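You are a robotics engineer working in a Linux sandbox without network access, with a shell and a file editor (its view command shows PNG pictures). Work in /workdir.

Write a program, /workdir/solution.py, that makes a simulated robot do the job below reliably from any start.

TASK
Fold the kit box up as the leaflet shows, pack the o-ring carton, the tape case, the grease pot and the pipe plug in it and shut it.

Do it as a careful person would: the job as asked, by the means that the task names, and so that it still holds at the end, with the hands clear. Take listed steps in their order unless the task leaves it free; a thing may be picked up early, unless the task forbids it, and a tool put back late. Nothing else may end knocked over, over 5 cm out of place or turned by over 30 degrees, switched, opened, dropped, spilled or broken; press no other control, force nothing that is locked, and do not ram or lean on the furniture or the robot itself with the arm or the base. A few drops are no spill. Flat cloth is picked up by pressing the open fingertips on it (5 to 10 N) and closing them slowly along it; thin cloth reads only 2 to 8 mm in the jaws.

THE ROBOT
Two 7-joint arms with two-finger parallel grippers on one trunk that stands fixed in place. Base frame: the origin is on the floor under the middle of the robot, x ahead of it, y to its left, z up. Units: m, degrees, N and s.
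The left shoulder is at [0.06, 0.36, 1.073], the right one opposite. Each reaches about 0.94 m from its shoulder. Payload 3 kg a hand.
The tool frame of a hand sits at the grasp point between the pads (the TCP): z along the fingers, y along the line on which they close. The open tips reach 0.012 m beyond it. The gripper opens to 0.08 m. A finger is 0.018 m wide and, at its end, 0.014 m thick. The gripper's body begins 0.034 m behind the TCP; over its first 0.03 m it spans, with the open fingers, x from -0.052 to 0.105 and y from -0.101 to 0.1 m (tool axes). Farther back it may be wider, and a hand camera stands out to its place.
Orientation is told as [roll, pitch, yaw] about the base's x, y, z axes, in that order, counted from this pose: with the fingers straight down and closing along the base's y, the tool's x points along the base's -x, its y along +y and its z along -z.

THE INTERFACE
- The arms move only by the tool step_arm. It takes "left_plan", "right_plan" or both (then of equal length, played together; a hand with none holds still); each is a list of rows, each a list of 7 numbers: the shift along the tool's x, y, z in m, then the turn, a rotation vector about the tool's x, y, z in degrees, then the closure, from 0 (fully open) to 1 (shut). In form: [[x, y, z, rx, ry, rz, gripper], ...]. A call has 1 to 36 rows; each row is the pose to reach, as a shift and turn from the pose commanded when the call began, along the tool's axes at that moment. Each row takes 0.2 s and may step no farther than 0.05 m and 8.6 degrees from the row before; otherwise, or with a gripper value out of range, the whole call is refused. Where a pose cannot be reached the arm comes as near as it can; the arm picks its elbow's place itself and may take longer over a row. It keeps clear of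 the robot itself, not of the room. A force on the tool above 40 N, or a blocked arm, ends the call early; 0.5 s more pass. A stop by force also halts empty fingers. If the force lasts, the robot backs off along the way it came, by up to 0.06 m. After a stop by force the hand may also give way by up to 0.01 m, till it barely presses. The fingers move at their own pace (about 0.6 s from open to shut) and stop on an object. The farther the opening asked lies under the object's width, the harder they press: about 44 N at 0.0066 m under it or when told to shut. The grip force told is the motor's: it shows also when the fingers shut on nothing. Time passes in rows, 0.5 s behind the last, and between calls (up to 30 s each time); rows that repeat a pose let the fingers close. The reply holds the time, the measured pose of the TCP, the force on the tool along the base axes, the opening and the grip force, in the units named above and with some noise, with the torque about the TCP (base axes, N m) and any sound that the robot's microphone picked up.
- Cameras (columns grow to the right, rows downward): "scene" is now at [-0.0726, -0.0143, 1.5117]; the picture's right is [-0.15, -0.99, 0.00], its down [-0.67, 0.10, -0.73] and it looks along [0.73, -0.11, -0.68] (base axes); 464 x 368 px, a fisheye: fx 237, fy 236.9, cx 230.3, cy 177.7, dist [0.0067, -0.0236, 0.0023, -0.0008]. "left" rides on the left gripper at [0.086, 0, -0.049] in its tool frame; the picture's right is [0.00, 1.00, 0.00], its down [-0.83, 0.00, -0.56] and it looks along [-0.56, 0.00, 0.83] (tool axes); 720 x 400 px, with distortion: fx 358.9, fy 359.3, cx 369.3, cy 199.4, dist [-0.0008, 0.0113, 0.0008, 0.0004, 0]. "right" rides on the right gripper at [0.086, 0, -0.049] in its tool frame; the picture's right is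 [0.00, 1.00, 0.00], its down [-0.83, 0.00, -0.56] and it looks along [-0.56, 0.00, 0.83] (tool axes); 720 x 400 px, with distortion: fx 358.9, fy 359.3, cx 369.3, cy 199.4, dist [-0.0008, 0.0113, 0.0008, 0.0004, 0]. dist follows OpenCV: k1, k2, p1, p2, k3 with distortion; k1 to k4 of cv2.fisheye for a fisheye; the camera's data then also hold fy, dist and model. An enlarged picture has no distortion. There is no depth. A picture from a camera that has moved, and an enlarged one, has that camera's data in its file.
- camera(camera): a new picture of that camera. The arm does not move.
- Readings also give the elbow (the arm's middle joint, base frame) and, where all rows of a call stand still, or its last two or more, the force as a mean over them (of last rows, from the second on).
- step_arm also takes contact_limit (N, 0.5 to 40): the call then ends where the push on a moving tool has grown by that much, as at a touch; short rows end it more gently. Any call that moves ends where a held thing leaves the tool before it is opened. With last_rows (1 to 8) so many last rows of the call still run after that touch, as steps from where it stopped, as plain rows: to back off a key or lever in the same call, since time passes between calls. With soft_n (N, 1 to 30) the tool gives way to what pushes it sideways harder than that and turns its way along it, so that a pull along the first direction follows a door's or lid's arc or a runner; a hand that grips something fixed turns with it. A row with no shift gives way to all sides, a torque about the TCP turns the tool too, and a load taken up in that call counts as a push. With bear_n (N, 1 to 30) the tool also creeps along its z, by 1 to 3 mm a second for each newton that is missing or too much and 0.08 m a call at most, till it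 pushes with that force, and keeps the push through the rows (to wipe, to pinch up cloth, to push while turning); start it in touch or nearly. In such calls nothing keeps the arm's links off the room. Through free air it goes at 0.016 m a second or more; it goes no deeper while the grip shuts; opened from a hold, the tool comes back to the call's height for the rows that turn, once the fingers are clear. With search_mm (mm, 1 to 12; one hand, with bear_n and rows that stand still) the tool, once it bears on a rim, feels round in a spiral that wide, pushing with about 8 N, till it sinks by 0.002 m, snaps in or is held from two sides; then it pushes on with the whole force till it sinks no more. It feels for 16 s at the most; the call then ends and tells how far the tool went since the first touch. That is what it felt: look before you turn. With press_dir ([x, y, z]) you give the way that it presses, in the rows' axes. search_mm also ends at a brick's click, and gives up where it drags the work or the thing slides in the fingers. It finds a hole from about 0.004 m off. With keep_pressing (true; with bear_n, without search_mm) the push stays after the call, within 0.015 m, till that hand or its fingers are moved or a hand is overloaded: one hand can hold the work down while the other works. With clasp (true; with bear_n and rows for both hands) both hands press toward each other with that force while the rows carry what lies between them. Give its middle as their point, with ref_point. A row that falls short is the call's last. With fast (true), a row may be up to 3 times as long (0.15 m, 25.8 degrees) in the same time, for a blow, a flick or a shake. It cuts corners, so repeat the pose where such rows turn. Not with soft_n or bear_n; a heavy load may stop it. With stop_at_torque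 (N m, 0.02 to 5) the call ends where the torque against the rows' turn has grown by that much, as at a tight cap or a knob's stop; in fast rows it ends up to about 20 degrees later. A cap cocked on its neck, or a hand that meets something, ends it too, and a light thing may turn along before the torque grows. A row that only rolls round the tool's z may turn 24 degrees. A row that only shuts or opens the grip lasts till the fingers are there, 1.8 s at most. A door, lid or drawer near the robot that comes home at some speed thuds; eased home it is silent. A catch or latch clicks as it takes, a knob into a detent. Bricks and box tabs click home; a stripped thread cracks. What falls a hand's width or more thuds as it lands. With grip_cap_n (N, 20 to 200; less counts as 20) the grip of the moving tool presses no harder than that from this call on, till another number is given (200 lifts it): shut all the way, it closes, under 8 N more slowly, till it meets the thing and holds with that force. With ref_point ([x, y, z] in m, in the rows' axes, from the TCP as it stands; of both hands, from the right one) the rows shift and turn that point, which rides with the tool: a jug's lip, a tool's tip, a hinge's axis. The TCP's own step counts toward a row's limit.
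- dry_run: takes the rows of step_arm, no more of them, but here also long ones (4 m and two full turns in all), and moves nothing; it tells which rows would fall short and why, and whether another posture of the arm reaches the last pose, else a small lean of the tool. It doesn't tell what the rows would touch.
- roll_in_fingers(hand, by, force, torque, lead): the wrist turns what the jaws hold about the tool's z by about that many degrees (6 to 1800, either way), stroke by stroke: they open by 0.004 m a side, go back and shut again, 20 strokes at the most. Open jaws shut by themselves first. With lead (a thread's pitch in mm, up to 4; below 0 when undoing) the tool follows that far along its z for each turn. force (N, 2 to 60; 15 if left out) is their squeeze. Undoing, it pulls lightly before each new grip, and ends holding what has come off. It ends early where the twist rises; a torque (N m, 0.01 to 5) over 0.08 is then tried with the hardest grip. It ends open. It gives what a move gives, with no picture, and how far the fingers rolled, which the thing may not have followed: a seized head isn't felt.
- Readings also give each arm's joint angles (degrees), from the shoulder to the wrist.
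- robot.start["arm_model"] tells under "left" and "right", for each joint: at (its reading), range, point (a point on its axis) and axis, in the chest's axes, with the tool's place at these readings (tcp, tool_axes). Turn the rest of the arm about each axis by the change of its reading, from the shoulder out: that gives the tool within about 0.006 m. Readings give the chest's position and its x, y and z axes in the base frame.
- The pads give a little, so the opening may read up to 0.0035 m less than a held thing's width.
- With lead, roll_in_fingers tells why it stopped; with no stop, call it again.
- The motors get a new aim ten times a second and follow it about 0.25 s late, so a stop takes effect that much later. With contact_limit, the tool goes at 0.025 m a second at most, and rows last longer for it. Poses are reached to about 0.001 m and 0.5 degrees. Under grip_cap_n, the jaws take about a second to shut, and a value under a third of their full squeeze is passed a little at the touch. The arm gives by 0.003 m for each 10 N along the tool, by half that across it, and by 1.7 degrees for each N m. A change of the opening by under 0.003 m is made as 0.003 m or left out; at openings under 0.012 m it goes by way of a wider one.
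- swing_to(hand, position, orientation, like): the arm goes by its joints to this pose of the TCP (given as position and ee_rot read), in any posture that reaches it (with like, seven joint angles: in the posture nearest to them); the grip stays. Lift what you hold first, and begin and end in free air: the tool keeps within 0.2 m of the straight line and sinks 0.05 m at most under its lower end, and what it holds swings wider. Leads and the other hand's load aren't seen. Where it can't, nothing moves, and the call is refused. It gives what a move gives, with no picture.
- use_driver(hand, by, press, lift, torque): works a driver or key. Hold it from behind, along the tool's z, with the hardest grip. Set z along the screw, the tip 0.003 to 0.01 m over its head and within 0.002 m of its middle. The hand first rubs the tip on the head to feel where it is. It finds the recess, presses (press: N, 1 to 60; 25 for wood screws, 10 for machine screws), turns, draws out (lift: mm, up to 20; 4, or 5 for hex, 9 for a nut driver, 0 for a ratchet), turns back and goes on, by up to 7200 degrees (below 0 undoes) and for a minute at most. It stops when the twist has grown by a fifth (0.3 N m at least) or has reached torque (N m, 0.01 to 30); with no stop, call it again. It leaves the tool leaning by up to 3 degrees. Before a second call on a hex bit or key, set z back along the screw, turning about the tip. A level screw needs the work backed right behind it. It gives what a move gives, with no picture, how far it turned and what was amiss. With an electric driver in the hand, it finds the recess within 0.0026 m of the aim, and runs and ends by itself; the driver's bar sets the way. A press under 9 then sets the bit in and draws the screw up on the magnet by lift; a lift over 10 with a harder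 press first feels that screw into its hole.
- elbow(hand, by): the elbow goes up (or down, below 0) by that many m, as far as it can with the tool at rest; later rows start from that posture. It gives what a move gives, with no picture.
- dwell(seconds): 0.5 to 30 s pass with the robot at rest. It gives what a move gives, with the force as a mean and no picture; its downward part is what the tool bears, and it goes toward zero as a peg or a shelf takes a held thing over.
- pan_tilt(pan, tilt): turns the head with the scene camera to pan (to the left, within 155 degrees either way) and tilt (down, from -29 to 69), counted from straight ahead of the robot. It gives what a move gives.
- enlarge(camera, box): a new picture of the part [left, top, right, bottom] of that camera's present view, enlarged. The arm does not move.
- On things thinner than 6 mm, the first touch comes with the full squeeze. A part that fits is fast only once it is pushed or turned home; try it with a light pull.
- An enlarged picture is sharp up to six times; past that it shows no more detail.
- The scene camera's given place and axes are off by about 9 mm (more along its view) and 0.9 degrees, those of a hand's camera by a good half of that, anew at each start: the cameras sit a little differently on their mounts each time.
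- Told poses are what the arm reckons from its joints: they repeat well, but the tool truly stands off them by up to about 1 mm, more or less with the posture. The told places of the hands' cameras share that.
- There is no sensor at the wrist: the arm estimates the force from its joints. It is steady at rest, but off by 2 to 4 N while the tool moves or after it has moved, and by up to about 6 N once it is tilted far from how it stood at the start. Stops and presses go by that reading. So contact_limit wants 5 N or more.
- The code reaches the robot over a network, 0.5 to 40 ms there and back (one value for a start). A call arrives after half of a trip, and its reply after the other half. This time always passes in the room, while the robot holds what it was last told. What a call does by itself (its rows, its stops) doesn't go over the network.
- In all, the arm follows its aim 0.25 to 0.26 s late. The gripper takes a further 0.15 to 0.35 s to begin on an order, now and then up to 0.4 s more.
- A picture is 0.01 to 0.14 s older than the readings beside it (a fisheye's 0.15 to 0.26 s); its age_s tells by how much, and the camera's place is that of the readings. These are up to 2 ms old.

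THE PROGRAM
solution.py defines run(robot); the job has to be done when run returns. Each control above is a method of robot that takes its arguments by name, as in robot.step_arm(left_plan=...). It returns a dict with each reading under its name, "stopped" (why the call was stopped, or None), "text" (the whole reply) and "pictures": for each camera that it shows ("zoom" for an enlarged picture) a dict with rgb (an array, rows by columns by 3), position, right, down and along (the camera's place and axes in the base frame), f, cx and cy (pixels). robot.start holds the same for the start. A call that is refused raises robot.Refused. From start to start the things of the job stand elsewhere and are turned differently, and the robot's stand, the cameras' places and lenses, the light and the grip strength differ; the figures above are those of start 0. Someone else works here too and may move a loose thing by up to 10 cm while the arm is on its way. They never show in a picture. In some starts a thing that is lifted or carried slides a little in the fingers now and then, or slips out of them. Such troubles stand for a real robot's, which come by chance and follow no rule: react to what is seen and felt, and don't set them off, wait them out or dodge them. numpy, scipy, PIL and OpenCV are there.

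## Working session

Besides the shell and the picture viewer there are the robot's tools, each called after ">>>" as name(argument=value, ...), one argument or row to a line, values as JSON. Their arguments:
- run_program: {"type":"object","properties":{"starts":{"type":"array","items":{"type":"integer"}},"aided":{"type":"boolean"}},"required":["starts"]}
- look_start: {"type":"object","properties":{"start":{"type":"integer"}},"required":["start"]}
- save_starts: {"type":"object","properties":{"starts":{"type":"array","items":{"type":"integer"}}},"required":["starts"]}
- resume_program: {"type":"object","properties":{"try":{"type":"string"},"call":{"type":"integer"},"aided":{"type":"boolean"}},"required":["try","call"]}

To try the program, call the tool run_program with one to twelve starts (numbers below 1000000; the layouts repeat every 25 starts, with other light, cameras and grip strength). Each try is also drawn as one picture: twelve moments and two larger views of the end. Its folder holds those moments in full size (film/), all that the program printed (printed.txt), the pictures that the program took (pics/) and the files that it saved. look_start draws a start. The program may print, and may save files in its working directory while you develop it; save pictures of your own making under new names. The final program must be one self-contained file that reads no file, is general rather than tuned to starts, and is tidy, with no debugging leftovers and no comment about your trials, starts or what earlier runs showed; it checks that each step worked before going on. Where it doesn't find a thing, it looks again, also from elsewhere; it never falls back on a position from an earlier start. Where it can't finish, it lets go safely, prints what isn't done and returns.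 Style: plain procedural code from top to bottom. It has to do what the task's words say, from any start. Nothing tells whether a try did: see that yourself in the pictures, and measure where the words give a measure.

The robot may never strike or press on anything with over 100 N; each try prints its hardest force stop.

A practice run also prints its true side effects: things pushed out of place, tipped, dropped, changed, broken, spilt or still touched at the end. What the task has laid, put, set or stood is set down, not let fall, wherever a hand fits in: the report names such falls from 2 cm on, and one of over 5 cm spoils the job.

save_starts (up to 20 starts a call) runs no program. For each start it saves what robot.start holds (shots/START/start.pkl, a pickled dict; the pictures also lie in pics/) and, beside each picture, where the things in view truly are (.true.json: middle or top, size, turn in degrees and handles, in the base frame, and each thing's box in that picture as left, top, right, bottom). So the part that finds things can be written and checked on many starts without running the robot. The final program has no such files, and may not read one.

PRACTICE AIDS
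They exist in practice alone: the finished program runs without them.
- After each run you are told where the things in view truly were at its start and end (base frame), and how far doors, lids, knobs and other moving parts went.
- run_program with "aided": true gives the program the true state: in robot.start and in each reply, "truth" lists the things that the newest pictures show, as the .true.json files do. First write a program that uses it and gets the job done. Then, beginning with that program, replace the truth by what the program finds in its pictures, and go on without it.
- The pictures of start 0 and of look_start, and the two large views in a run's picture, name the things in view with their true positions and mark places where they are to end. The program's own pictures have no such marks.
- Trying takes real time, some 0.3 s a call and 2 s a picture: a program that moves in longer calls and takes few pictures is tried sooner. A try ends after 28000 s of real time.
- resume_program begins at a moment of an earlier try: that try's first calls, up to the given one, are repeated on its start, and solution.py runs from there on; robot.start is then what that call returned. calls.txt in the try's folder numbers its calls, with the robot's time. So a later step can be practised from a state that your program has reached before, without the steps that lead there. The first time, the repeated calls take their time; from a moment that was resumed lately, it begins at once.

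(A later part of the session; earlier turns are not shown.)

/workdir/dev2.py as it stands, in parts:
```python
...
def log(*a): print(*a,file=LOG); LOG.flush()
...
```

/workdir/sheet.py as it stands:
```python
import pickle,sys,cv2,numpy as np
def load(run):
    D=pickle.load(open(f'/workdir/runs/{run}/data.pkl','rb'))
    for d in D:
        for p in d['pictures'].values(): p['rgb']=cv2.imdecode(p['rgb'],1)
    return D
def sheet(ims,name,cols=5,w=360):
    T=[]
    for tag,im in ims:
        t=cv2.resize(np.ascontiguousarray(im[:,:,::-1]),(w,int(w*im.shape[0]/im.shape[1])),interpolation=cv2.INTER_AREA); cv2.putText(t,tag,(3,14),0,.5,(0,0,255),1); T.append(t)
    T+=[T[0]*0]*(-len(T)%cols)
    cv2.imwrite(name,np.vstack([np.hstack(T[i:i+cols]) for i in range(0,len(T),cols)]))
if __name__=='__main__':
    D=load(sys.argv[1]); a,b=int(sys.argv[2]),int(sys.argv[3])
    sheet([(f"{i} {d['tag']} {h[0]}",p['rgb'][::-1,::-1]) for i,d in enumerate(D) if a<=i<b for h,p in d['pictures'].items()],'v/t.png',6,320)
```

```bash
cd /workdir && f(){ sed -E 's/ q\[[^]]*\]//g; s/ \| +box.*//' | grep -v "thing.* 0.00" | cut -c1-140; }; sed -n '/^== 14/,$p' runs/059_start101/log.txt | f | sed -n '8,22p'; echo 103; sed -n '/FAULT drop/,$p' runs/059_start103/log.txt | f | head -22; echo 108;  sed -n '/FAULT drop/,$p' runs/059_start108/log.txt | f | head -20; echo 114; sed -n '/FAULT drop/,$p' runs/059_start114/log.txt | f | grep -E "thing|grip|STOP|TROU|FAULT|==" | head -40
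```

```text
#178 t=414 R[391 8.8 12.7] F[0 -1 1] g30.9
#179 t=416 R[117 -39 73] F[-0 -1 0] g30.9
   look@181 moved [0.9 -0.2 -0.0] sup 0.82 err [-0.8 0.7 0.3] home 10
#182 t=419 R[35 -39 22.6] F[-0 -1 1] g31.1
#183 t=420 R[35 -39 19.7] F[-1 -1 2] g31.1
   STOP stopped in row 4 (right hand): the force on the tool changed by as much as was asked; the commanded pose now lies on the row's line,
#184 t=423 R[35 -39 90] F[-0 -2 -0] g40.1
#185 t=424 R[20.3 0.3 150] F[0 -2 1] g80.1
   thing@186 pipe plug 0.59 [31 -43] 0 r0 err [-6.7 2.2] z22 tilt48
TROUBLE 186 the pipe plug is not in the box
#187 t=426 L[-201 0.9 210] F[-1 1 -1] g79.7 R[20.6 -0.5 150] F[0 -1 1] g80.1
#188 t=429 L[-200 -0.3 210] F[-2 -0 0] g79.7 R[70 -0.3 209] F[0 -1 1] g80.1
   look@191 moved [5.1 -0.7 1.4] sup 0.78 err [-1.8 0.5 -0.2] home 9
#192 t=432 R[357 -7.5 189] F[-1 -0 -0] g80.1
   thing@193 pipe plug 0.28 [465 -120] 0 r0 err [249 -365] z22 tilt48
103
FAULT drop pipe plug (70, -39, 72)
#161 t=377 R[71 -40 72] F[3 0 -1] g31.1
#162 t=383 R[71 -40 97] F[2 -1 -1] g0.0
TROUBLE 162 the pipe plug slipped out of the fingers
#163 t=385 L[-224 -110 99] F[-1 -1 -1] g79.9 R[70 -40 100] F[2 -1 -2] g14.1
#164 t=387 L[-200 0.4 210] F[-1 1 -0] g79.9 R[71 -0.0 211] F[3 1 -1] g79.9
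   look@167 moved [-0.8 -0.1 -0.0] sup 0.88 err [-0.3 0.8 -0.1] home 5
#168 t=390 R[20.8 -0.6 151] F[2 -1 -0] g79.9
   thing@169 pipe plug 0.59 [62 -48] 0 r180 err [-12.3 -0.1] z63 tilt1
   grip [559 -283 11.0 135 -0.0 0.0 52] (32, 32) lean 0 stretch 424 hind 17
#170 t=391 R[63 -48 86] F[1 0 1] g51.8
   thing@171 pipe plug 0.42 [37 -32] 42 r90 err [-19.1 28.9] z63 tilt1
#172 t=392 R[21.1 -0.4 151] F[2 -0 -1] g79.9
   thing@173 pipe plug 0.59 [62 -48] 0 r180 err [-12.5 0.1] z63 tilt1
   grip [559 -283 11.0 135 -0.0 0.0 52] (32, 32) lean 0 stretch 424 hind 17
#174 t=394 R[63 -49 86] F[1 1 -0] g51.8
   thing@175 pipe plug 0.42 [37 -32] 42 r90 err [-19.1 29.0] z63 tilt1
#176 t=395 R[20.5 -0.2 151] F[2 -0 -2] g79.9
   thing@177 pipe plug 0.59 [62 -48] 0 r180 err [-12.4 -0.2] z63 tilt1
   grip [559 -283 11.0 135 -0.0 0.0 52] (32, 32) lean 0 stretch 424 hind 18
#178 t=396 R[63 -49 85] F[0 1 1] g51.8
   thing@179 pipe plug 0.42 [37 -32] 42 r90 err [-19.0 29.1] z63 tilt1
108
FAULT drop pipe plug (45, -39, 70)
#158 t=376 R[45 -40 70] F[-0 0 -2] g31.2
#159 t=381 R[45 -39 95] F[-2 -2 -1] g0.0
TROUBLE 159 the pipe plug slipped out of the fingers
#160 t=383 L[-224 -107 100] F[-0 1 -2] g79.7 R[45 -39 100] F[-2 -1 -0] g13.9
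#161 t=386 L[-200 -0.6 210] F[-1 -1 -2] g79.7 R[70 -0.9 210] F[-0 -1 -0] g79.9
   look@164 moved [0.3 0.9 -0.3] sup 0.83 err [0.9 -0.0 -0.1] home 17
   look@164 moved [0.3 0.8 -0.3] sup 0.83 err [0.9 -0.1 -0.1] home 17
#165 t=388 R[20.1 -0.5 150] F[1 -0 0] g79.9
   thing@166 pipe plug 0.89 [42 -41] 0 r0 err [-1.0 0.4] z14 tilt0
   grip [606 -109 11.0 136 -0.0 0.0 42] (32, 32) lean 0 stretch 519 hind 6
#167 t=389 R[41 -41 85] F[-0 1 1] g42.0
   thing@168 pipe plug 0.57 [35 -41] 0 r0 err [-5.2 5.4] z14 tilt0
   grip [602 -104 11.0 100 -0.0 0.0 42] (32, 32) lean 0 stretch 518 hind 2
#169 t=392 R[35 -41 36] F[0 -0 1] g42.0
#170 t=393 R[36 -39 16.8] F[0 -2 10] g42.0
TROUBLE 170 the fingers do not get round the pipe plug
#171 t=398 L[-200 -1.8 210] F[-1 -1 -0] g79.7 R[35 -41 100] F[0 -1 -2] g55.9
#172 t=400 L[-200 -0.3 210] F[0 0 -1] g79.7 R[71 -0.5 209] F[1 -1 0] g79.9
   look@175 moved [4.5 -2.5 -1.2] sup 0.83 err [0.4 0.1 -0.3] home 11
114
FAULT drop tape case (20, -28, 72)
TROUBLE 211 the tape case slipped out of the fingers
   thing@218 tape case 0.84 [-40 -32] 0 r0 err [-2.6 2.1] z13 tilt180
   grip [565 -56 11.0 103 -0.0 0.0 62] (52, 52) lean 0 stretch 508 hind 4
   thing@220 tape case 0.87 [-40 -29.6] 0 r0 err [-0.7 3.6] z13 tilt180
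   grip [567 -54 11.0 107 -0.0 0.0 62] (52, 52) lean 0 stretch 511 hind 3
   thing@228 tape case 0.84 [-26.7 -29.4] 0 r0 err [-2.9 1.9] z13 tilt180
== 13 @228 pack the grease pot
   grip [811 -291 11.0 177 -0.0 0.0 58] (36, 36) lean 0 stretch 671 hind 0
   thing@230 grease pot 0.97 [298 -3.2] 0 r0 err [0.4 -0.2] z15 tilt0
   grip [810 -290 11.0 177 -0.0 0.0 58] (36, 36) lean 0 stretch 670 hind 0
TROUBLE 236 the box is not seen where it was
   thing@245 grease pot 0.97 [299 -3.3] 0 r0 err [1.0 -0.7] z15 tilt0
   thing@245 pipe plug 0.96 [391 3.1] 0 r0 err [2.0 -1.0] z15 tilt0
   grip [811 -292 11.0 177 -0.0 0.0 58] (36, 36) lean 0 stretch 671 hind 0
   thing@247 grease pot 0.99 [331 20.5] 0 r0 err [-7.9 0.9] z15 tilt0
   grip [850 -300 11.2 176 -2.0 0.1 58] (36, 36) lean 2 stretch 702 hind 0
   thing@249 grease pot 0.99 [374 53] 0 r0 err [0.2 0.3] z15 tilt0
   grip [905 -310 13.0 191 -18.6 -3.7 58] (36, 36) lean 19 stretch 702 hind 0
   thing@251 grease pot 0.98 [375 54] 0 r0 err [0.7 0.0] z15 tilt0
   grip [906 -311 13.1 191 -19.6 -3.9 58] (36, 36) lean 20 stretch 700 hind 0
   thing@262 grease pot 0.91 [-39 37] 0 r0 err [0.5 -0.4] z14 tilt0
== 14 @262 pack the pipe plug
   grip [878 -357 12.0 172 -9.9 1.4 54] (32, 32) lean 10 stretch 700 hind 0
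   thing@264 pipe plug 0.97 [427 -0.4] 0 r0 err [0.1 0.1] z15 tilt0
   grip [876 -356 11.9 172 -8.9 1.2 54] (32, 32) lean 9 stretch 701 hind 0
   STOP stopped in row 4 (right hand): the force on the tool changed by as much as was asked; the commanded pose now lies on the row's line,
   thing@275 pipe plug 0.86 [28.5 -45] 0 r0 err [-8.7 2.6] z34 tilt0
== 15 @275 shut the lid
TROUBLE 283 the box is not seen where it was
TROUBLE 288 the box is not seen where it was
TROUBLE 293 the box is not seen where it was
TROUBLE 298 the box is not seen where it was
```

```bash
cd /workdir && sed -n '/^== 6/,$p' runs/059_start105/log.txt | sed -E 's/ q\[[^]]*\]//g' | cut -c1-190 | head -40
```

```text
== 6 @47 roll the front wall over them
#48 t=134 L[-35 90 85] F[0 1 -0] g43.8 R[203 -45 84] F[0 1 1] g0.0 |  box[0.3 0.7 -0.1]
   look@50 moved [0.7 0.2 -0.0] sup 0.71 FW=0(0.6) err [-0.1 -0.7 0.1] home 11
#51 t=138 L[-38 86 29.8] F[3 0 1] g2.9 R[203 -45 13.9] F[-0 -0 2] g0.0 | BW=7 RS=90 box[-1.9 -0.8 -0.1]
#52 t=141 L[-34 86 24.1] F[-1 -0 0] g2.9 R[92 -45 93] F[2 -0 -1] g0.0 | BW=0 FW=83 IW=6 LFE=89 RFE=89 WT=7 box[-0.5 -0.8 -0.1]
   look@54 moved [0.2 0.3 0.0] sup 0.45 FW=90(0.1) err [1.3 0.3 0.1] home 12
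FAULT (6, 'roll_front_wall', 0) 0.45 None
#55 t=144 L[-35 87 23.9] F[-3 3 4] g2.9 R[65 -45 54] F[3 1 5] g35.8 | FW=91 IW=13 LFE=96 RFE=95 WT=74 box[-1.2 -0.1 -0.1]
TROUBLE 55 injected
#56 t=148 L[-35 86 100] F[-0 0 -3] g16.8 R[65 -45 100] F[-0 1 0] g49.8 | FW=49 IW=2 LFE=86 RFE=86 RS=86 WT=38 box[-77 4.1 -3.1]
#57 t=152 L[-200 -0.0 210] F[-2 2 -1] g79.8 R[70 0.4 210] F[1 1 1] g79.8 |  box[-77 4.1 -3.1]
   look@60 moved [-2.4 -6.5 -0.9] sup 0.09 FW=4(0.2) err [48 -59 2.2] home 6
   look@60 moved [-78 4.5 -3.3] sup 0.56 FW=70(0.2) err [-0.1 0.6 -0.2] home 76
#61 t=161 L[-116 -11.9 100] F[-2 -0 -0] g79.8 R[148 4.2 209] F[0 -0 1] g79.8 |  box[76 -4.5 1.2]
   look@63 moved [6.6 1.2 0.3] sup 0.78 FW=64(0.2) err [-0.8 0.8 0.2] home 3
#64 t=164 L[-35 90 85] F[-1 1 -0] g43.8 R[203 -45 85] F[1 -1 1] g0.0 |  box[1.2 -0.0 -0.2]
   look@66 moved [-0.1 0.8 0.0] sup 0.67 FW=66(0.1) err [-0.3 1.4 0.2] home 3
#67 t=168 L[-39 86 30] F[1 -0 -0] g2.9 R[204 -45 14.2] F[-1 -0 1] g0.0 | BW=6 RS=90 box[-0.2 -0.8 -0.2]
#68 t=172 L[-35 86 24.0] F[-1 -0 -1] g2.9 R[92 -44 93] F[2 -1 -0] g0.0 | BW=-0 FW=68 RFE=88 WT=41 box[-0.2 -0.8 -0.2]
   look@70 moved [4.9 0.8 0.0] sup 0.43 FW=82(0.1) err [4.7 -2.5 0.2] home 6
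#71 t=176 R[70 -43 49] F[-0 -0 7] g36.2 | FW=78 IW=13 LFE=89 LS=90 WT=93 box[1.9 -0.1 0.8]
   STOP stopped in row 18 (right hand): the force on the tool passed its limit at 44 N (the readings are from after the stop); the commanded pose is now the measured on
TROUBLE 71 a move ended early
#72 t=180 L[-34 87 101] F[0 1 -1] g16.8 R[70 -43 99] F[-1 1 -0] g50.1 | FW=49 IW=4 LFE=86 LS=86 RFE=86 RS=86 WT=50 box[-33 1.4 -3.2]
#73 t=185 L[-199 0.8 212] F[1 0 -1] g80.0 R[70 0.3 209] F[0 -2 1] g80.0 |  box[-33 1.4 -3.2]
   look@76 moved [-15.5 1.0 -3.2] sup 0.43 FW=88(0.5) err [12.4 -12.9 0.0] home 24
   look@76 moved [-35 2.4 -3.1] sup 0.74 FW=74(0.3) err [-0.1 1.5 0.1] home 40
#77 t=192 L[-160 -14.1 102] F[-1 -1 -0] g80.0 R[104 3.7 208] F[1 0 1] g80.0 |  box[31 -3.6 1.9]
   look@79 moved [-1.4 -0.8 -0.6] sup 0.86 FW=64(0.1) err [-0.2 0.1 0.1] home 6
#80 t=196 L[-36 91 85] F[-1 -0 -1] g43.9 R[202 -46 84] F[1 -0 -1] g0.0 |  box[0.2 0.1 -0.1]
   look@82 moved [0.3 1.0 0.2] sup 0.62 FW=100(0.1) err [0.7 0.6 0.3] home 6
#83 t=200 L[-39 87 30] F[3 1 0] g2.9 R[203 -45 12.6] F[1 -2 -0] g0.0 | BW=7 RS=90 box[-0.8 -0.2 -0.3]
#84 t=203 L[-35 87 24.7] F[1 0 1] g2.9 R[92 -45 92] F[2 1 0] g0.0 | BW=0 FW=61 box[0.6 -0.1 -0.3]
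   look@86 moved [8.5 0.8 -0.1] sup 0.40 FW=84(0.0) err [6.1 -5.0 0.2] home 6
#87 t=208 R[66 -43 51] F[0 0 5] g36.2 | FW=74 IW=11 LFE=89 LS=90 RFE=89 WT=95 box[2.0 1.3 0.7]
   STOP stopped in row 17 (right hand): the force on the tool passed its limit at 46 N (the readings are from after the stop); the commanded pose is now the measured on
TROUBLE 87 a move ended early
#88 t=212 L[-34 86 100] F[-1 1 -2] g16.8 R[66 -43 99] F[1 -0 -2] g49.9 | FW=49 IW=4 LFE=86 LS=86 RFE=86 RS=86 WT=53 box[-26.3 2.4 -2.3]
#89 t=216 L[-201 0.0 211] F[1 0 -0] g79.5 R[70 -0.4 209] F[2 -2 -1] g80.0 |  box[-26.3 2.4 -2.3]
   look@92 moved [-7.4 2.3 -2.1] sup 0.42 FW=88(0.5) err [13.1 -13.6 0.2] home 20
```

```bash
cd /workdir && sed -n '/^== 13/,$p' runs/059_start114/log.txt | sed -E 's/ q\[[^]]*\]//g' | grep -v "grip" | cut -c1-170 | head -64
```

```text
== 13 @228 pack the grease pot
#229 t=533 R[298 -2.6 85] F[-2 -1 1] g58.1 |  box[-39 3.9 -0.4]
   thing@230 grease pot 0.97 [298 -3.2] 0 r0 err [0.4 -0.2] z15 tilt0
#231 t=535 R[298 -3.5 36] F[0 -1 2] g58.1 |  box[-39 3.9 -0.4]
#232 t=536 R[298 -3.5 11.2] F[1 -1 3] g58.1 |  box[-39 3.9 -0.4]
#233 t=540 R[298 -3.3 11.4] F[1 -1 3] g35.4 |  box[-39 3.9 -0.4]
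#234 t=543 R[118 36 71] F[1 -2 -0] g35.4 |  box[-39 3.9 -0.4]
   look@236 moved [-6.9 2.0 -0.4] sup 0.32 err [19.7 -25.2 -0.0] home 25
TROUBLE 236 the box is not seen where it was
#237 t=546 R[298 -3.6 26.9] F[-2 -1 2] g35.4 |  box[-39 3.9 -0.4]
#238 t=548 R[298 -3.4 11.5] F[-0 -1 2] g35.4 |  box[-39 3.9 -0.4]
#239 t=551 L[-190 -15.1 210] F[0 0 -0] g79.6 R[298 -3.5 101] F[-1 -1 2] g49.3 |  box[-39 3.9 -0.4]
#240 t=553 L[-200 -0.3 210] F[-0 0 -2] g79.6 R[70 -0.9 210] F[1 -3 -0] g79.9 |  box[-39 3.9 -0.4]
   look@243 moved [0.6 -0.3 -0.1] sup 0.45 err [23.0 -32 0.4] home 20
   look@243 moved [-37 4.2 -0.5] sup 0.44 err [1.7 -1.5 -0.1] home 46
#244 t=556 R[270 -17.3 190] F[-2 -1 1] g79.9 |  box[-39 4.1 -0.4]
   thing@245 grease pot 0.97 [299 -3.3] 0 r0 err [1.0 -0.7] z15 tilt0
   thing@245 pipe plug 0.96 [391 3.1] 0 r0 err [2.0 -1.0] z15 tilt0
#246 t=558 R[299 -3.0 85] F[-1 -1 -1] g58.1 |  box[-39 4.1 -0.4]
   thing@247 grease pot 0.99 [331 20.5] 0 r0 err [-7.9 0.9] z15 tilt0
#248 t=559 R[329 19.4 85] F[-2 0 1] g58.1 |  box[-39 4.1 -0.4]
   thing@249 grease pot 0.99 [374 53] 0 r0 err [0.2 0.3] z15 tilt0
#250 t=560 R[365 38 85] F[-1 -1 0] g58.1 |  box[-39 4.1 -0.4]
   thing@251 grease pot 0.98 [375 54] 0 r0 err [0.7 0.0] z15 tilt0
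#252 t=562 R[372 50 37] F[-0 -1 1] g58.1 |  box[-39 4.1 -0.4]
#253 t=563 R[375 55 13.7] F[-1 -1 1] g58.1 |  box[-39 4.1 -0.4]
#254 t=567 R[375 55 13.5] F[-1 -2 1] g35.0 |  box[-39 4.1 -0.4]
#255 t=570 R[125 36 77] F[0 -0 0] g35.0 |  box[-39 4.1 -0.4]
   look@257 moved [-6.8 1.7 -0.0] sup 0.29 err [19.7 -26.1 0.3] home 23
   look@257 moved [-38 4.5 -0.2] sup 0.63 err [1.2 -0.8 0.2] home 47
#258 t=574 R[-32 37 26.9] F[-0 -1 0] g35.0 |  box[-1.4 -0.4 -0.2]
#259 t=576 R[-38 38 14.4] F[0 -1 8] g35.0 |  box[-1.4 -0.4 -0.2]
#260 t=579 R[-38 36 90] F[1 -0 -0] g43.9 |  box[-1.4 -0.4 -0.2]
#261 t=580 R[19.3 -0.4 150] F[-0 -1 1] g79.9 |  box[-1.4 -0.4 -0.2]
   thing@262 grease pot 0.91 [-39 37] 0 r0 err [0.5 -0.4] z14 tilt0
== 14 @262 pack the pipe plug
#263 t=584 R[422 -4.9 86] F[-1 1 0] g54.1 |  box[-1.4 -0.4 -0.2]
   thing@264 pipe plug 0.97 [427 -0.4] 0 r0 err [0.1 0.1] z15 tilt0
#265 t=586 R[426 -1.4 37] F[-2 -0 1] g54.1 |  box[-1.4 -0.4 -0.2]
#266 t=588 R[428 0.2 12.6] F[-1 -1 2] g54.1 |  box[-1.4 -0.4 -0.2]
#267 t=591 R[428 -0.4 12.1] F[-1 -1 2] g31.3 |  box[-1.4 -0.4 -0.2]
#268 t=594 R[118 -40 74] F[-2 -1 -0] g31.3 |  box[-1.4 -0.4 -0.2]
   look@270 moved [0.5 -0.1 -0.0] sup 0.62 err [1.4 -1.3 0.1] home 46
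   look@270 moved [30.0 0.9 0.0] sup 0.45 err [21.6 -22.8 0.2] home 28
#271 t=597 R[37 -39 29.8] F[-0 -4 15] g31.6 |  box[-1.9 -0.2 -0.1]
#272 t=598 R[37 -38 26.7] F[-1 -2 3] g31.6 | FW=20 box[-1.9 -0.2 -0.1]
   STOP stopped in row 4 (right hand): the force on the tool changed by as much as was asked; the commanded pose now lies on the row's line, as far along as the tool go
#273 t=601 R[37 -39 89] F[1 0 -1] g40.5 |  box[-1.3 0.5 -0.1]
#274 t=602 R[20.2 -1.0 150] F[-1 -0 1] g79.9 |  box[-1.3 0.5 -0.1]
   thing@275 pipe plug 0.86 [28.5 -45] 0 r0 err [-8.7 2.6] z34 tilt0
== 15 @275 shut the lid
#276 t=606 L[-285 -111 20.1] F[1 -1 -1] g79.6 R[70 -1.3 120] F[-1 -1 1] g79.9 |  box[-1.3 0.5 -0.1]
   look@277 moved [-1.6 -1.1 0.1] sup 0.44 err [-1.4 -0.8 0.2] home 47
   look@277 moved [40 0.4 0.1] sup 0.46 err [26.9 -31 0.3] home 25
#278 t=612 L[-7.8 -111 83] F[-16 -1 14] g79.6 R[92 -111 39] F[6 2 1] g79.9 | BW=99 flap=72 FW=26 IW=34 LBE=126 LFE=124 LS=77 LW=87 lid=42 WT=110 box[23.1 0.3 0.8]
#279 t=617 L[-2.8 -109 77] F[-14 -0 25] g79.9 R[78 8.9 57] F[7 2 -2] g79.9 | BW=93 flap=75 FW=20 IW=27 LBE=103 LFE=84 LW=110 lid=40 WT=82 box[-45 9.2 68]
#280 t=624 L[1.2 -109 54] F[-4 2 23] g79.9 R[112 8.1 65] F[0 -0 1] g79.9 | BW=92 flap=58 LBE=112 LFE=92 LS=87 LW=94 lid=84 RBE=112 box[-43 7.9 69]
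#281 t=628 L[-170 0.1 130] F[1 -0 -0] g79.6 R[130 -1.7 99] F[-0 -2 -0] g79.9 | BW=59 flap=60 LBE=85 LFE=85 lid=52 RBE=85 RW=90 box[-59 35 63]
   look@283 moved [-6.6 -4.7 -1.5] sup 0.02 BW=30(-0.0) lid=6(-0.0) err [4.7 -66 -64] home 53
   look@283 moved [-33 12.5 -26.9] sup 0.15 BW=40(0.0) lid=100(0.0) err [0.6 -35 -90] home 163
TROUBLE 283 the box is not seen where it was
#284 t=631 L[-170 -0.0 130] F[1 -0 -0] g79.6 R[130 -1.6 99] F[-0 -1 0] g79.9 |  box[-59 35 63]
#285 t=633 L[-200 0.6 210] F[0 -1 -1] g79.6 R[70 -1.6 210] F[0 -1 0] g79.9 | BW=54 lid=49 box[-59 35 63]
   look@288 moved [7.6 1.6 4.7] sup 0.03 BW=48(-0.0) lid=42(0.0) err [18.9 -72 -58] home 33
```

View /workdir/runs/059_start114/film.png

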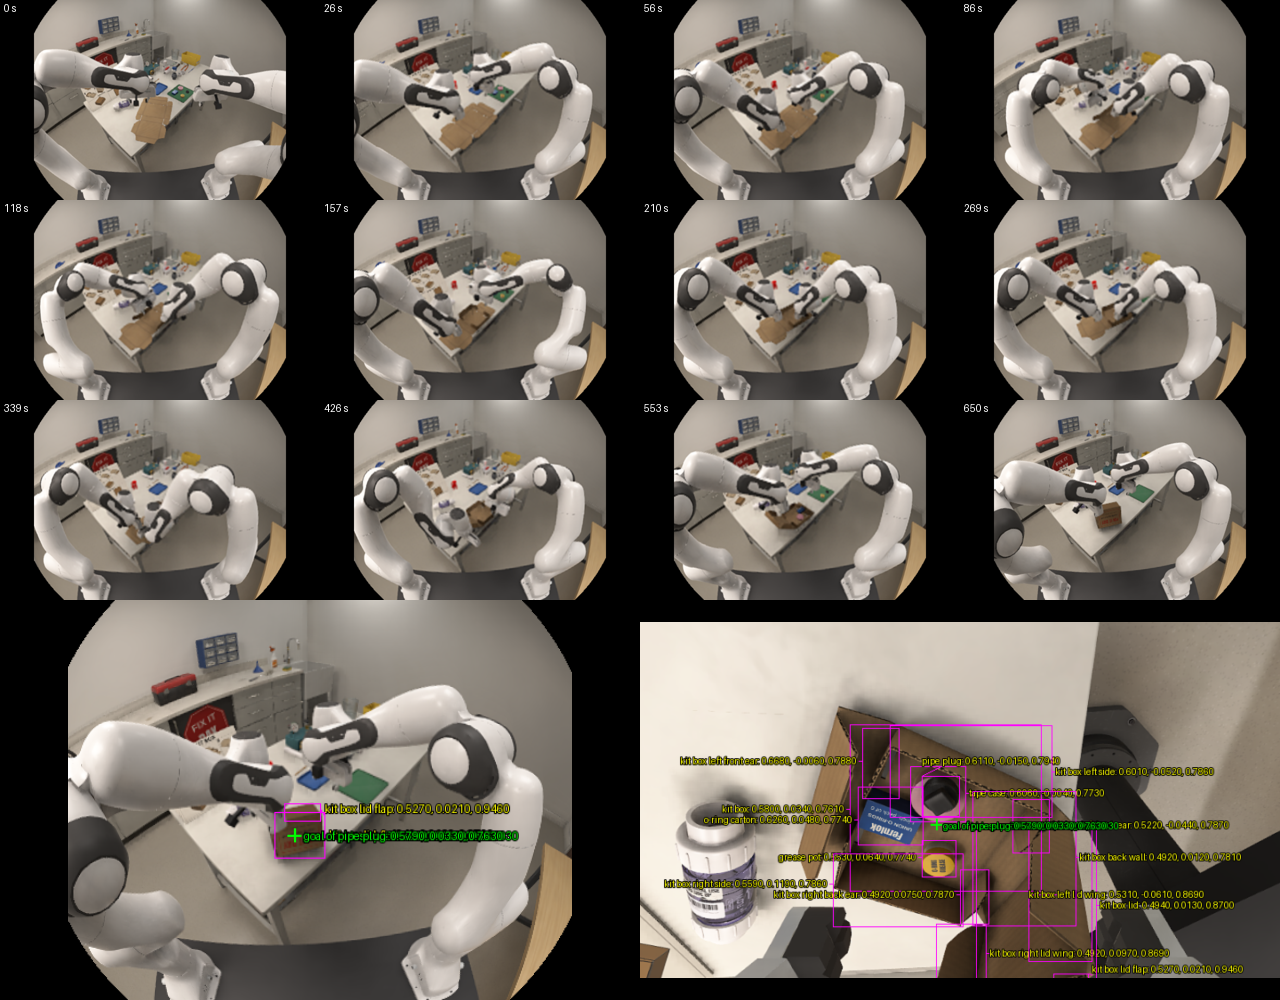

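```bash
cd /workdir && sed -n '/^== 6/,/^== 7/p' runs/059_start114/log.txt | sed -E 's/ q\[[^]]*\]//g' | cut -c1-190 | tail -n +7; sed -n '/^== 7/,/^== 13/p' runs/059_start114/log.txt | sed -E 's/ q\[[^]]*\]//g' | grep -E "^==|FW=|IW=|TROU|FAULT|look" | cut -c1-170
```

```text
#74 t=176 R[70 -44 8.6] F[-3 -0 3] g36.4 | FW=90 IW=58 LFE=92 LS=91 WT=98 box[0.9 0.5 0.8]
FAULT (6, 'seat_tabs', 0) 0.2 None
#75 t=178 L[-35 86 24.2] F[0 1 -1] g43.5 R[71 -45 7.7] F[-1 -2 2] g36.4 | FW=88 IW=51 LFE=90 WT=96 box[10.1 -0.4 0.8]
TROUBLE 75 injected
#76 t=181 L[-35 86 100] F[-1 2 -2] g57.5 R[71 -45 100] F[1 -1 -0] g50.3 | FW=50 IW=27 LFE=85 LS=86 RS=86 WT=54 box[-6.9 -0.0 -0.2]
#77 t=186 L[-201 -0.2 210] F[0 1 -1] g79.6 R[70 -0.4 210] F[-1 -2 1] g79.9 |  box[-6.9 -0.0 -0.2]
   look@80 moved [-6.3 -0.2 -0.2] sup 0.72 FW=86(0.2) err [0.3 -0.5 -0.0] home 8
#81 t=190 L[-35 90 85] F[-2 1 -1] g43.5 R[203 -45 85] F[-0 -0 1] g0.0 | RFE=85 box[-0.6 0.2 0.0]
   look@83 moved [-1.1 0.5 0.1] sup 0.58 FW=100(0.1) err [-0.2 0.6 0.1] home 9
   look@83 moved [-1.1 0.5 0.1] sup 0.58 FW=100(0.1) err [-0.2 0.6 0.1] home 9
#84 t=195 L[-38 85 29.7] F[-2 1 3] g2.7 R[203 -45 14.4] F[-1 -0 -1] g0.0 | BW=7 RFE=87 RS=90 box[-0.9 -1.7 -0.1]
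#85 t=199 L[-35 86 23.7] F[-2 1 1] g2.7 R[92 -45 94] F[1 -1 -0] g0.0 | BW=0 box[0.6 -0.3 -0.1]
   look@87 moved [0.9 0.7 0.6] sup 0.33 FW=92(0.1) err [0.9 0.5 0.6] home 10
#88 t=204 R[72 -45 9.1] F[2 -2 5] g36.0 | FW=1 IW=48 LFE=99 WT=132 box[-1.5 0.4 -0.1]
#89 t=210 L[-150 70 101] F[2 1 -2] g79.6 R[72 -45 11.2] F[-0 0 5] g2.7 | FW=7 LFE=102 LS=82 RS=85 WT=130 box[17.8 13.5 -11.1]
#90 t=214 R[73 -43 6.4] F[-2 -4 27] g3.1 | FW=3 LS=88 WT=135 box[18.5 12.8 -11.1]
#91 t=217 R[73 -43 6.1] F[-5 -5 26] g13.6 |  box[22.7 12.7 -11.1]
#92 t=221 R[73 -45 9.4] F[0 -1 1] g2.7 | FW=7 LFE=104 LS=85 WT=132 box[22.0 13.4 -14.1]
#93 t=224 R[73 -44 6.3] F[-4 -8 27] g3.1 | FW=3 IW=46 LS=89 WT=136 box[22.0 13.4 -14.1]
#94 t=228 R[73 -43 6.0] F[-3 -6 23] g13.3 |  box[27.7 13.3 -13.1]
#95 t=232 R[73 -46 10.3] F[0 -1 1] g2.7 | FW=8 LFE=105 LS=86 RS=83 WT=133 box[25.6 14.1 -15.1]
#96 t=235 R[74 -44 5.9] F[-3 -8 27] g3.1 | FW=4 LS=90 WT=137 box[25.6 14.1 -15.1]
#97 t=239 R[73 -44 6.1] F[-4 -7 23] g13.3 | IW=44 LS=89 box[29.8 12.6 -15.1]
#98 t=243 R[72 -45 10.2] F[-0 -1 2] g2.7 | FW=8 LFE=107 LS=86 WT=134 box[27.7 13.3 -17.1]
#99 t=247 R[73 -43 5.9] F[-3 -7 28] g3.1 | LS=91 WT=137 box[27.7 13.3 -17.1]
#100 t=250 R[73 -44 5.4] F[-3 -7 24] g13.6 | FW=5 LS=88 box[32 13.2 -17.1]
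#101 t=254 R[72 -45 10.0] F[0 -1 -0] g2.7 | FW=10 LS=85 WT=134 box[31 13.3 -18.1]
#102 t=258 R[73 -44 5.8] F[-3 -8 25] g3.1 | LS=90 WT=137 box[31 13.3 -18.1]
#103 t=261 R[72 -44 5.1] F[-4 -7 24] g13.6 |  box[35 13.2 -18.1]
#104 t=265 R[73 -45 9.9] F[-1 -1 0] g2.7 | BW=-2 FW=11 LFE=110 LS=85 WT=134 box[33 13.2 -20.1]
#105 t=269 R[73 -44 5.7] F[-4 -7 25] g3.1 | BW=-0 LS=89 WT=137 box[33 13.2 -20.1]
#106 t=272 R[73 -44 4.9] F[-5 -8 23] g13.6 |  box[39 13.1 -20.1]
#107 t=276 R[73 -45 10.2] F[-1 -1 1] g2.7 | BW=-2 LS=84 RS=81 WT=134 box[36 13.2 -21.1]
#108 t=280 R[73 -44 4.8] F[-4 -7 24] g3.1 | BW=-0 FW=14 LS=89 WT=137 box[36 13.2 -21.1]
#109 t=283 R[73 -44 3.7] F[-4 -6 19] g13.6 |  box[41 12.4 -21.1]
#110 t=291 R[72 -45 85] F[-1 -1 1] g35.7 | FW=16 IW=27 LFE=85 LS=82 WT=82 box[45 6.9 -18.1]
   look@111 moved [-0.0 3.5 0.4] sup 0.01 FW=46(-0.0) err [-34 29.2 18.5] home 4
   look@111 moved [77 -2.4 -18.0] sup 0.45 FW=96(0.1) err [15.9 -29.0 0.1] home 120
== 7 @111 fold up the lid's right wing
== 7 @111 fold up the lid's right wing
   look@114 moved [5.1 1.5 0.2] sup 0.22 RW=0(0.1) err [19.6 -33 0.3] home 123
   look@114 moved [-35 0.6 0.0] sup 0.61 RW=4(0.9) err [0.6 2.1 0.2] home 107
TROUBLE 114 the box is out of place
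   look@119 moved [2.2 -0.8 -0.3] sup 0.75 RW=0(1.4) err [0.9 -0.2 -0.1] home 108
   look@122 moved [-0.7 -11.8 -3.4] sup 0.75 RW=0(1.4) err [0.0 -0.5 -0.2] home 23
   look@125 moved [1.4 -8.1 -2.7] sup 0.72 RW=0(1.4) err [0.0 0.0 -0.1] home 17
   look@128 moved [1.6 -6.4 -1.7] sup 0.74 RW=0(1.4) err [0.4 -0.7 0.1] home 12
   look@131 moved [1.2 -5.1 -1.4] sup 0.72 RW=0(1.4) err [0.2 -0.3 0.5] home 10
   look@134 moved [-1.8 0.5 -0.1] sup 0.66 RW=0(1.4) err [-0.6 1.3 0.4] home 9
   look@140 moved [-0.5 2.7 0.8] sup 0.68 RW=100(0.7) err [1.0 2.5 0.2] home 5
== 8 @140 fold up the lid's left wing
   look@143 moved [1.3 -2.7 -0.5] sup 0.81 LW=0(1.4) err [-0.1 -0.3 -0.3] home 8
   look@149 moved [0.3 6.2 0.9] sup 0.81 LW=94(1.3) err [0.6 1.8 0.6] home 3
== 9 @149 fold up the lid's flap
   look@152 moved [-0.0 -0.5 -0.2] sup 0.60 flap=0(1.1) err [0.2 1.5 0.4] home 4
   look@156 moved [5.7 -8.0 -1.7] sup 0.65 flap=48(0.3) err [-0.5 -1.2 -0.2] home 14
   look@156 moved [-188 -7.1 -1.7] sup 0.43 flap=0(0.0) err [-136 138 -0.2] home 188
   look@159 moved [-2.6 3.2 0.9] sup 0.52 flap=80(1.0) err [1.1 1.8 0.6] home 9
== 10 @159 fold up the back wall
   look@162 moved [1.0 -2.3 -0.4] sup 0.60 BW=0(0.6) lid=0(0.6) err [0.1 -0.5 0.2] home 12
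   look@169 moved [0.7 -0.6 0.3] sup 0.42 BW=40(0.1) lid=10(0.1) err [0.2 0.5 0.5] home 12
   look@169 moved [44 -0.4 0.2] sup 0.35 BW=12(0.0) lid=62(0.0) err [30 -31 0.5] home 51
== 11 @169 pack the o-ring carton
   look@179 moved [3.6 0.2 2.2] sup 0.23 err [2.8 -2.0 2.7] home 14
   look@179 moved [36 -0.1 -0.1] sup 0.41 err [25.2 -25.9 0.4] home 44
== 12 @184 pack the tape case
   look@192 moved [-1.4 13.3 2.8] sup 0.35 err [24.9 -23.7 0.2] home 42
   look@192 moved [4.9 13.6 2.8] sup 0.21 err [29.5 -28.1 0.2] home 48
TROUBLE 192 the box is not seen where it was
   look@199 moved [7.9 3.4 2.8] sup 0.31 err [24.1 -37 0.2] home 51
   look@199 moved [-35 11.3 2.7] sup 0.71 err [0.4 -0.8 0.2] home 10
   look@209 moved [0.9 0.1 -0.0] sup 0.63 err [1.1 -1.3 0.1] home 10
   look@209 moved [36 3.5 0.1] sup 0.37 err [29.1 -23.5 0.3] home 45
FAULT drop tape case (20, -28, 72)
#210 t=500 R[20.2 -28.7 73] F[0 -0 3] g51.0 | FW=23 IW=29 RFE=86 WT=96 box[-47 5.4 -5.1]
#211 t=507 R[19.7 -28.1 98] F[-0 -2 -0] g0.0 | IW=27 LFE=83 WT=83 box[-47 5.4 -5.1]
TROUBLE 211 the tape case slipped out of the fingers
   look@216 moved [-9.1 -1.0 -4.7] sup 0.40 err [22.8 -31 0.4] home 20
   look@216 moved [-16.4 1.1 -5.1] sup 0.39 err [19.0 -24.1 0.1] home 25
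== 13 @228 pack the grease pot
```

```bash
cd /workdir && for d in runs/05[679]_*; do echo "${d#runs/0}: $(for k in 6 10 15; do sed -n "/^== $k /,/^== $((k+1)) /p" $d/log.txt | grep -E 'look@' | sed -E 's/.*sup //; s/ err.*//' | tail -n $([ $k = 6 ] && echo 2 || echo 1) | tr '\n' ';'; done) clicks $(grep -c click $d/log.txt)"; done
```

```text
56_start0: 0.35 FW=90(0.1);0.72 FW=90(0.1);0.61 BW=42(0.1) lid=22(0.1);0.79 BW=88(0.3) lid=92(0.2); clicks 1
56_start11: 0.49 FW=86(0.2);0.75 FW=90(0.1);0.60 BW=44(0.1) lid=32(0.0);0.73 BW=88(0.3) lid=92(0.2); clicks 1
56_start17: 0.38 FW=92(0.1);0.70 FW=90(0.1);0.66 BW=42(0.1) lid=6(0.1);0.82 BW=88(0.3) lid=92(0.2); clicks 1
56_start22: 0.40 FW=90(0.1);0.73 FW=90(0.1);0.62 BW=44(0.1) lid=22(0.1);0.71 BW=88(0.3) lid=92(0.2); clicks 1
57_start26: 0.41 FW=84(0.1);0.63 FW=90(0.1);0.62 BW=44(0.1) lid=22(0.0);0.68 BW=88(0.3) lid=92(0.3); clicks 1
57_start27: 0.59 FW=90(0.1);0.73 FW=90(0.1);0.71 BW=42(0.1) lid=0(0.1);0.73 BW=88(0.3) lid=92(0.2); clicks 1
57_start29: 0.41 FW=92(0.1);0.74 FW=90(0.2);0.64 BW=40(0.1) lid=10(0.1);0.72 BW=88(0.3) lid=90(0.2); clicks 1
57_start31:  clicks 0
57_start33: 0.48 FW=90(0.1);0.72 FW=90(0.2);0.70 BW=44(0.1) lid=22(0.1);0.77 BW=88(0.3) lid=92(0.3); clicks 1
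57_start35: 0.37 FW=90(0.1);0.74 FW=90(0.2);0.60 BW=42(0.1) lid=8(0.1);0.62 BW=88(0.3) lid=92(0.2); clicks 1
57_start38: 0.49 FW=90(0.1);0.70 FW=90(0.1);0.68 BW=40(0.1) lid=10(0.0); clicks 1
57_start43: 0.55 FW=90(0.1);0.77 FW=90(0.2);0.64 BW=42(0.1) lid=12(0.1);0.77 BW=88(0.3) lid=92(0.2); clicks 1
57_start45: 0.45 FW=90(0.1);0.73 FW=90(0.1);0.70 BW=40(0.1) lid=14(0.0);0.82 BW=88(0.3) lid=92(0.2); clicks 1
57_start48: 0.50 FW=92(0.1);0.72 FW=100(0.1);0.65 BW=42(0.1) lid=8(0.1);0.71 BW=90(0.3) lid=90(0.3); clicks 1
59_start100:  clicks 0
59_start101: 0.49 FW=90(0.1);0.74 FW=90(0.2);0.64 BW=42(0.1) lid=12(0.1); clicks 1
59_start102: 0.48 FW=90(0.1);0.75 FW=90(0.1);0.66 BW=42(0.1) lid=14(0.0); clicks 1
59_start103: 0.48 FW=90(0.1);0.73 FW=90(0.1);0.65 BW=42(0.1) lid=14(0.1); clicks 1
59_start104: 0.28 FW=86(0.2);0.74 FW=90(0.1);0.68 BW=42(0.1) lid=12(0.1);0.65 BW=88(0.3) lid=92(0.3); clicks 1
59_start105: 0.63 FW=42(0.1);0.36 FW=88(-0.0); clicks 0
59_start106: 0.90 FW=88(0.7);0.93 FW=88(0.3);0.66 BW=42(0.1) lid=24(0.1);0.72 BW=88(0.3) lid=92(0.3); clicks 1
59_start107: 0.44 FW=92(0.1);0.72 FW=90(0.2);0.64 BW=42(0.1) lid=20(0.1);0.72 BW=88(0.3) lid=92(0.3); clicks 1
59_start108: 0.45 FW=92(0.1);0.73 FW=90(0.2);0.59 BW=40(0.1) lid=8(0.1);0.75 BW=88(0.3) lid=92(0.3); clicks 1
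59_start109: 0.46 FW=90(0.1);0.71 FW=90(0.2);0.62 BW=44(0.1) lid=24(0.1);0.44 BW=98(0.0) lid=98(-0.0); clicks 1
59_start112: 0.65 FW=90(0.1);0.60 FW=92(0.1);0.68 BW=46(0.1) lid=18(0.0);0.79 BW=88(0.3) lid=92(0.2); clicks 1
59_start114: 0.01 FW=46(-0.0);0.45 FW=96(0.1);0.35 BW=12(0.0) lid=62(0.0);0.19 BW=62(0.0) lid=96(0.0); clicks 0
```

>>> save_starts(
  starts=[300,301,302,303,304,305,306,307,308,309,310,311,312,313,314,315,316,317,318,319],
)

```text
shots/300: start.pkl, pics/000_scene.true.json, pics/000_right.true.json, pics/000_left.true.json
shots/301: start.pkl, pics/000_scene.true.json, pics/000_right.true.json, pics/000_left.true.json
shots/302: start.pkl, pics/000_scene.true.json, pics/000_right.true.json, pics/000_left.true.json
shots/303: start.pkl, pics/000_scene.true.json, pics/000_right.true.json, pics/000_left.true.json
shots/304: start.pkl, pics/000_scene.true.json, pics/000_right.true.json, pics/000_left.true.json
shots/305: start.pkl, pics/000_scene.true.json, pics/000_right.true.json, pics/000_left.true.json
shots/306: start.pkl, pics/000_scene.true.json, pics/000_right.true.json, pics/000_left.true.json
shots/307: start.pkl, pics/000_scene.true.json, pics/000_right.true.json, pics/000_left.true.json
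shots/308: start.pkl, pics/000_scene.true.json, pics/000_right.true.json, pics/000_left.true.json
shots/309: start.pkl, pics/000_scene.true.json, pics/000_right.true.json, pics/000_left.true.json
shots/310: start.pkl, pics/000_scene.true.json, pics/000_right.true.json, pics/000_left.true.json
shots/311: start.pkl, pics/000_scene.true.json, pics/000_right.true.json, pics/000_left.true.json
shots/312: start.pkl, pics/000_scene.true.json, pics/000_right.true.json, pics/000_left.true.json
shots/313: start.pkl, pics/000_scene.true.json, pics/000_right.true.json, pics/000_left.true.json
shots/314: start.pkl, pics/000_scene.true.json, pics/000_right.true.json, pics/000_left.true.json
shots/315: start.pkl, pics/000_scene.true.json, pics/000_right.true.json, pics/000_left.true.json
shots/316: start.pkl, pics/000_scene.true.json, pics/000_right.true.json, pics/000_left.true.json
shots/317: start.pkl, pics/000_scene.true.json, pics/000_right.true.json, pics/000_left.true.json
shots/318: start.pkl, pics/000_scene.true.json, pics/000_right.true.json, pics/000_left.true.json
shots/319: start.pkl, pics/000_scene.true.json, pics/000_right.true.json, pics/000_left.true.json
```

>>> save_starts(
  starts=[320,321,322,323,324,325,326,327,328,329,330,331,332,333,334,335,336,337,338,339],
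)

```text
shots/320: start.pkl, pics/000_scene.true.json, pics/000_right.true.json, pics/000_left.true.json
shots/321: start.pkl, pics/000_scene.true.json, pics/000_right.true.json, pics/000_left.true.json
shots/322: start.pkl, pics/000_scene.true.json, pics/000_right.true.json, pics/000_left.true.json
shots/323: start.pkl, pics/000_scene.true.json, pics/000_right.true.json, pics/000_left.true.json
shots/324: start.pkl, pics/000_scene.true.json, pics/000_right.true.json, pics/000_left.true.json
shots/325: start.pkl, pics/000_scene.true.json, pics/000_right.true.json, pics/000_left.true.json
shots/326: start.pkl, pics/000_scene.true.json, pics/000_right.true.json, pics/000_left.true.json
shots/327: start.pkl, pics/000_scene.true.json, pics/000_right.true.json, pics/000_left.true.json
shots/328: start.pkl, pics/000_scene.true.json, pics/000_right.true.json, pics/000_left.true.json
shots/329: start.pkl, pics/000_scene.true.json, pics/000_right.true.json, pics/000_left.true.json
shots/330: start.pkl, pics/000_scene.true.json, pics/000_right.true.json, pics/000_left.true.json
shots/331: start.pkl, pics/000_scene.true.json, pics/000_right.true.json, pics/000_left.true.json
shots/332: start.pkl, pics/000_scene.true.json, pics/000_right.true.json, pics/000_left.true.json
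shots/333: start.pkl, pics/000_scene.true.json, pics/000_right.true.json, pics/000_left.true.json
shots/334: start.pkl, pics/000_scene.true.json, pics/000_right.true.json, pics/000_left.true.json
shots/335: start.pkl, pics/000_scene.true.json, pics/000_right.true.json, pics/000_left.true.json
shots/336: start.pkl, pics/000_scene.true.json, pics/000_right.true.json, pics/000_left.true.json
shots/337: start.pkl, pics/000_scene.true.json, pics/000_right.true.json, pics/000_left.true.json
shots/338: start.pkl, pics/000_scene.true.json, pics/000_right.true.json, pics/000_left.true.json
shots/339: start.pkl, pics/000_scene.true.json, pics/000_right.true.json, pics/000_left.true.json
```

>>> save_starts(
  starts=[340,341,342,343,344,345,346,347,348,349,350,351,352,353,354,355,356,357,358,359],
)

```text
shots/340: start.pkl, pics/000_scene.true.json, pics/000_right.true.json, pics/000_left.true.json
shots/341: start.pkl, pics/000_scene.true.json, pics/000_right.true.json, pics/000_left.true.json
shots/342: start.pkl, pics/000_scene.true.json, pics/000_right.true.json, pics/000_left.true.json
shots/343: start.pkl, pics/000_scene.true.json, pics/000_right.true.json, pics/000_left.true.json
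shots/344: start.pkl, pics/000_scene.true.json, pics/000_right.true.json, pics/000_left.true.json
shots/345: start.pkl, pics/000_scene.true.json, pics/000_right.true.json, pics/000_left.true.json
shots/346: start.pkl, pics/000_scene.true.json, pics/000_right.true.json, pics/000_left.true.json
shots/347: start.pkl, pics/000_scene.true.json, pics/000_right.true.json, pics/000_left.true.json
shots/348: start.pkl, pics/000_scene.true.json, pics/000_right.true.json, pics/000_left.true.json
shots/349: start.pkl, pics/000_scene.true.json, pics/000_right.true.json, pics/000_left.true.json
shots/350: start.pkl, pics/000_scene.true.json, pics/000_right.true.json, pics/000_left.true.json
shots/351: start.pkl, pics/000_scene.true.json, pics/000_right.true.json, pics/000_left.true.json
shots/352: start.pkl, pics/000_scene.true.json, pics/000_right.true.json, pics/000_left.true.json
shots/353: start.pkl, pics/000_scene.true.json, pics/000_right.true.json, pics/000_left.true.json
shots/354: start.pkl, pics/000_scene.true.json, pics/000_right.true.json, pics/000_left.true.json
shots/355: start.pkl, pics/000_scene.true.json, pics/000_right.true.json, pics/000_left.true.json
shots/356: start.pkl, pics/000_scene.true.json, pics/000_right.true.json, pics/000_left.true.json
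shots/357: start.pkl, pics/000_scene.true.json, pics/000_right.true.json, pics/000_left.true.json
shots/358: start.pkl, pics/000_scene.true.json, pics/000_right.true.json, pics/000_left.true.json
shots/359: start.pkl, pics/000_scene.true.json, pics/000_right.true.json, pics/000_left.true.json
```

```bash
cd /workdir && cat > t6.py <<'E'
from off2 import *
import os,json
rows=[]
for d in sorted(glob.glob('shots/*'),key=lambda s:int(s.split('/')[1]))+['runs/059_start102']:
    n=d.split('/')[1]
    if n.isdigit() and int(n)<300: continue
    o=[]
    for c in ('scene','left','right'):
        im=cv2.imread(f'{d}/pics/000_{c}.png')[...,::-1].astype(float); px=im.reshape(-1,3)
        q=px[(px.max(1)<250)]; w=np.median(q[q.min(1)>=np.percentile(q.min(1),80)],0)
        nz=np.median(abs(im-cv2.GaussianBlur(im,(0,0),1.2)))
        sharp=np.percentile(abs(cv2.Laplacian(cv2.GaussianBlur(im[...,1],(0,0),.8),-1)),99.5)
        o.append((np.percentile(px[:,1],95),(px.min(1)>=250).mean(),np.log(w[0]/w[2]),np.log(w[0]*w[2]/w[1]**2),nz,sharp))
    rows.append((n,np.array(o)))
names=['p95','clip','r/b','rb/gg','noise','sharp']
for k,name in enumerate(names):
    for ci,c in enumerate(('scene','left','right')):
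        r=sorted(rows,key=lambda x:x[1][ci,k]); f=lambda x:f"{x[0]}:{x[1][ci,k]:.2f}"
        print(name,c,*map(f,r[:3]),'|',f(r[len(r)//2]),'|',*map(f,r[-5:]))
E
python3 t6.py
```

```text
p95 scene 339:150.00 323:153.00 322:159.00 | 350:193.00 | 335:222.00 300:228.00 354:230.00 331:235.00 333:235.00
p95 left 059_start102:153.00 323:155.00 322:164.00 | 343:188.00 | 303:244.00 310:247.00 316:255.00 325:255.00 354:255.00
p95 right 309:140.00 323:164.00 338:167.00 | 307:208.00 | 311:246.00 331:254.00 305:255.00 349:255.00 059_start102:255.00
clip scene 302:0.00 303:0.00 308:0.00 | 359:0.00 | 318:0.01 307:0.01 331:0.01 335:0.02 333:0.03
clip left 300:0.00 304:0.00 305:0.00 | 338:0.00 | 303:0.00 316:0.00 325:0.00 310:0.01 354:0.18
clip right 301:0.00 302:0.00 303:0.00 | 334:0.00 | 352:0.00 305:0.03 331:0.04 349:0.05 059_start102:0.09
r/b scene 340:-0.12 354:-0.09 349:-0.04 | 316:0.07 | 311:0.15 328:0.16 359:0.20 325:0.21 345:0.25
r/b left 339:-0.03 308:-0.02 334:-0.02 | 343:0.08 | 321:0.15 303:0.17 325:0.19 341:0.19 316:0.30
r/b right 339:-0.02 310:-0.02 343:-0.02 | 301:0.10 | 302:0.19 311:0.19 353:0.21 324:0.25 345:0.32
rb/gg scene 340:-0.09 346:-0.08 302:-0.07 | 341:-0.02 | 329:0.02 315:0.02 355:0.03 350:0.04 359:0.04
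rb/gg left 325:-0.08 328:-0.08 312:-0.08 | 347:-0.03 | 337:-0.00 349:0.00 303:0.01 329:0.01 359:0.02
rb/gg right 305:-0.08 354:-0.07 313:-0.07 | 323:-0.02 | 339:0.02 324:0.02 349:0.02 329:0.02 334:0.03
noise scene 308:0.69 348:0.69 322:0.72 | 303:1.02 | 313:1.71 341:1.73 346:1.73 329:1.74 311:1.94
noise left 305:0.56 336:0.58 338:0.58 | 341:0.88 | 309:1.46 329:1.52 332:1.60 356:1.67 350:1.69
noise right 347:0.57 355:0.58 353:0.59 | 059_start102:0.94 | 351:1.31 302:1.38 324:1.39 317:1.39 359:1.47
sharp scene 322:29.09 339:29.77 308:29.81 | 353:39.25 | 304:49.54 306:51.41 305:52.20 333:55.71 337:55.97
sharp left 315:15.66 320:16.75 338:16.99 | 337:25.97 | 303:44.30 319:45.21 354:45.37 331:45.86 325:49.39
sharp right 320:16.81 322:17.96 323:18.11 | 342:26.03 | 352:39.64 328:42.62 305:42.74 059_start102:43.17 349:43.80
```

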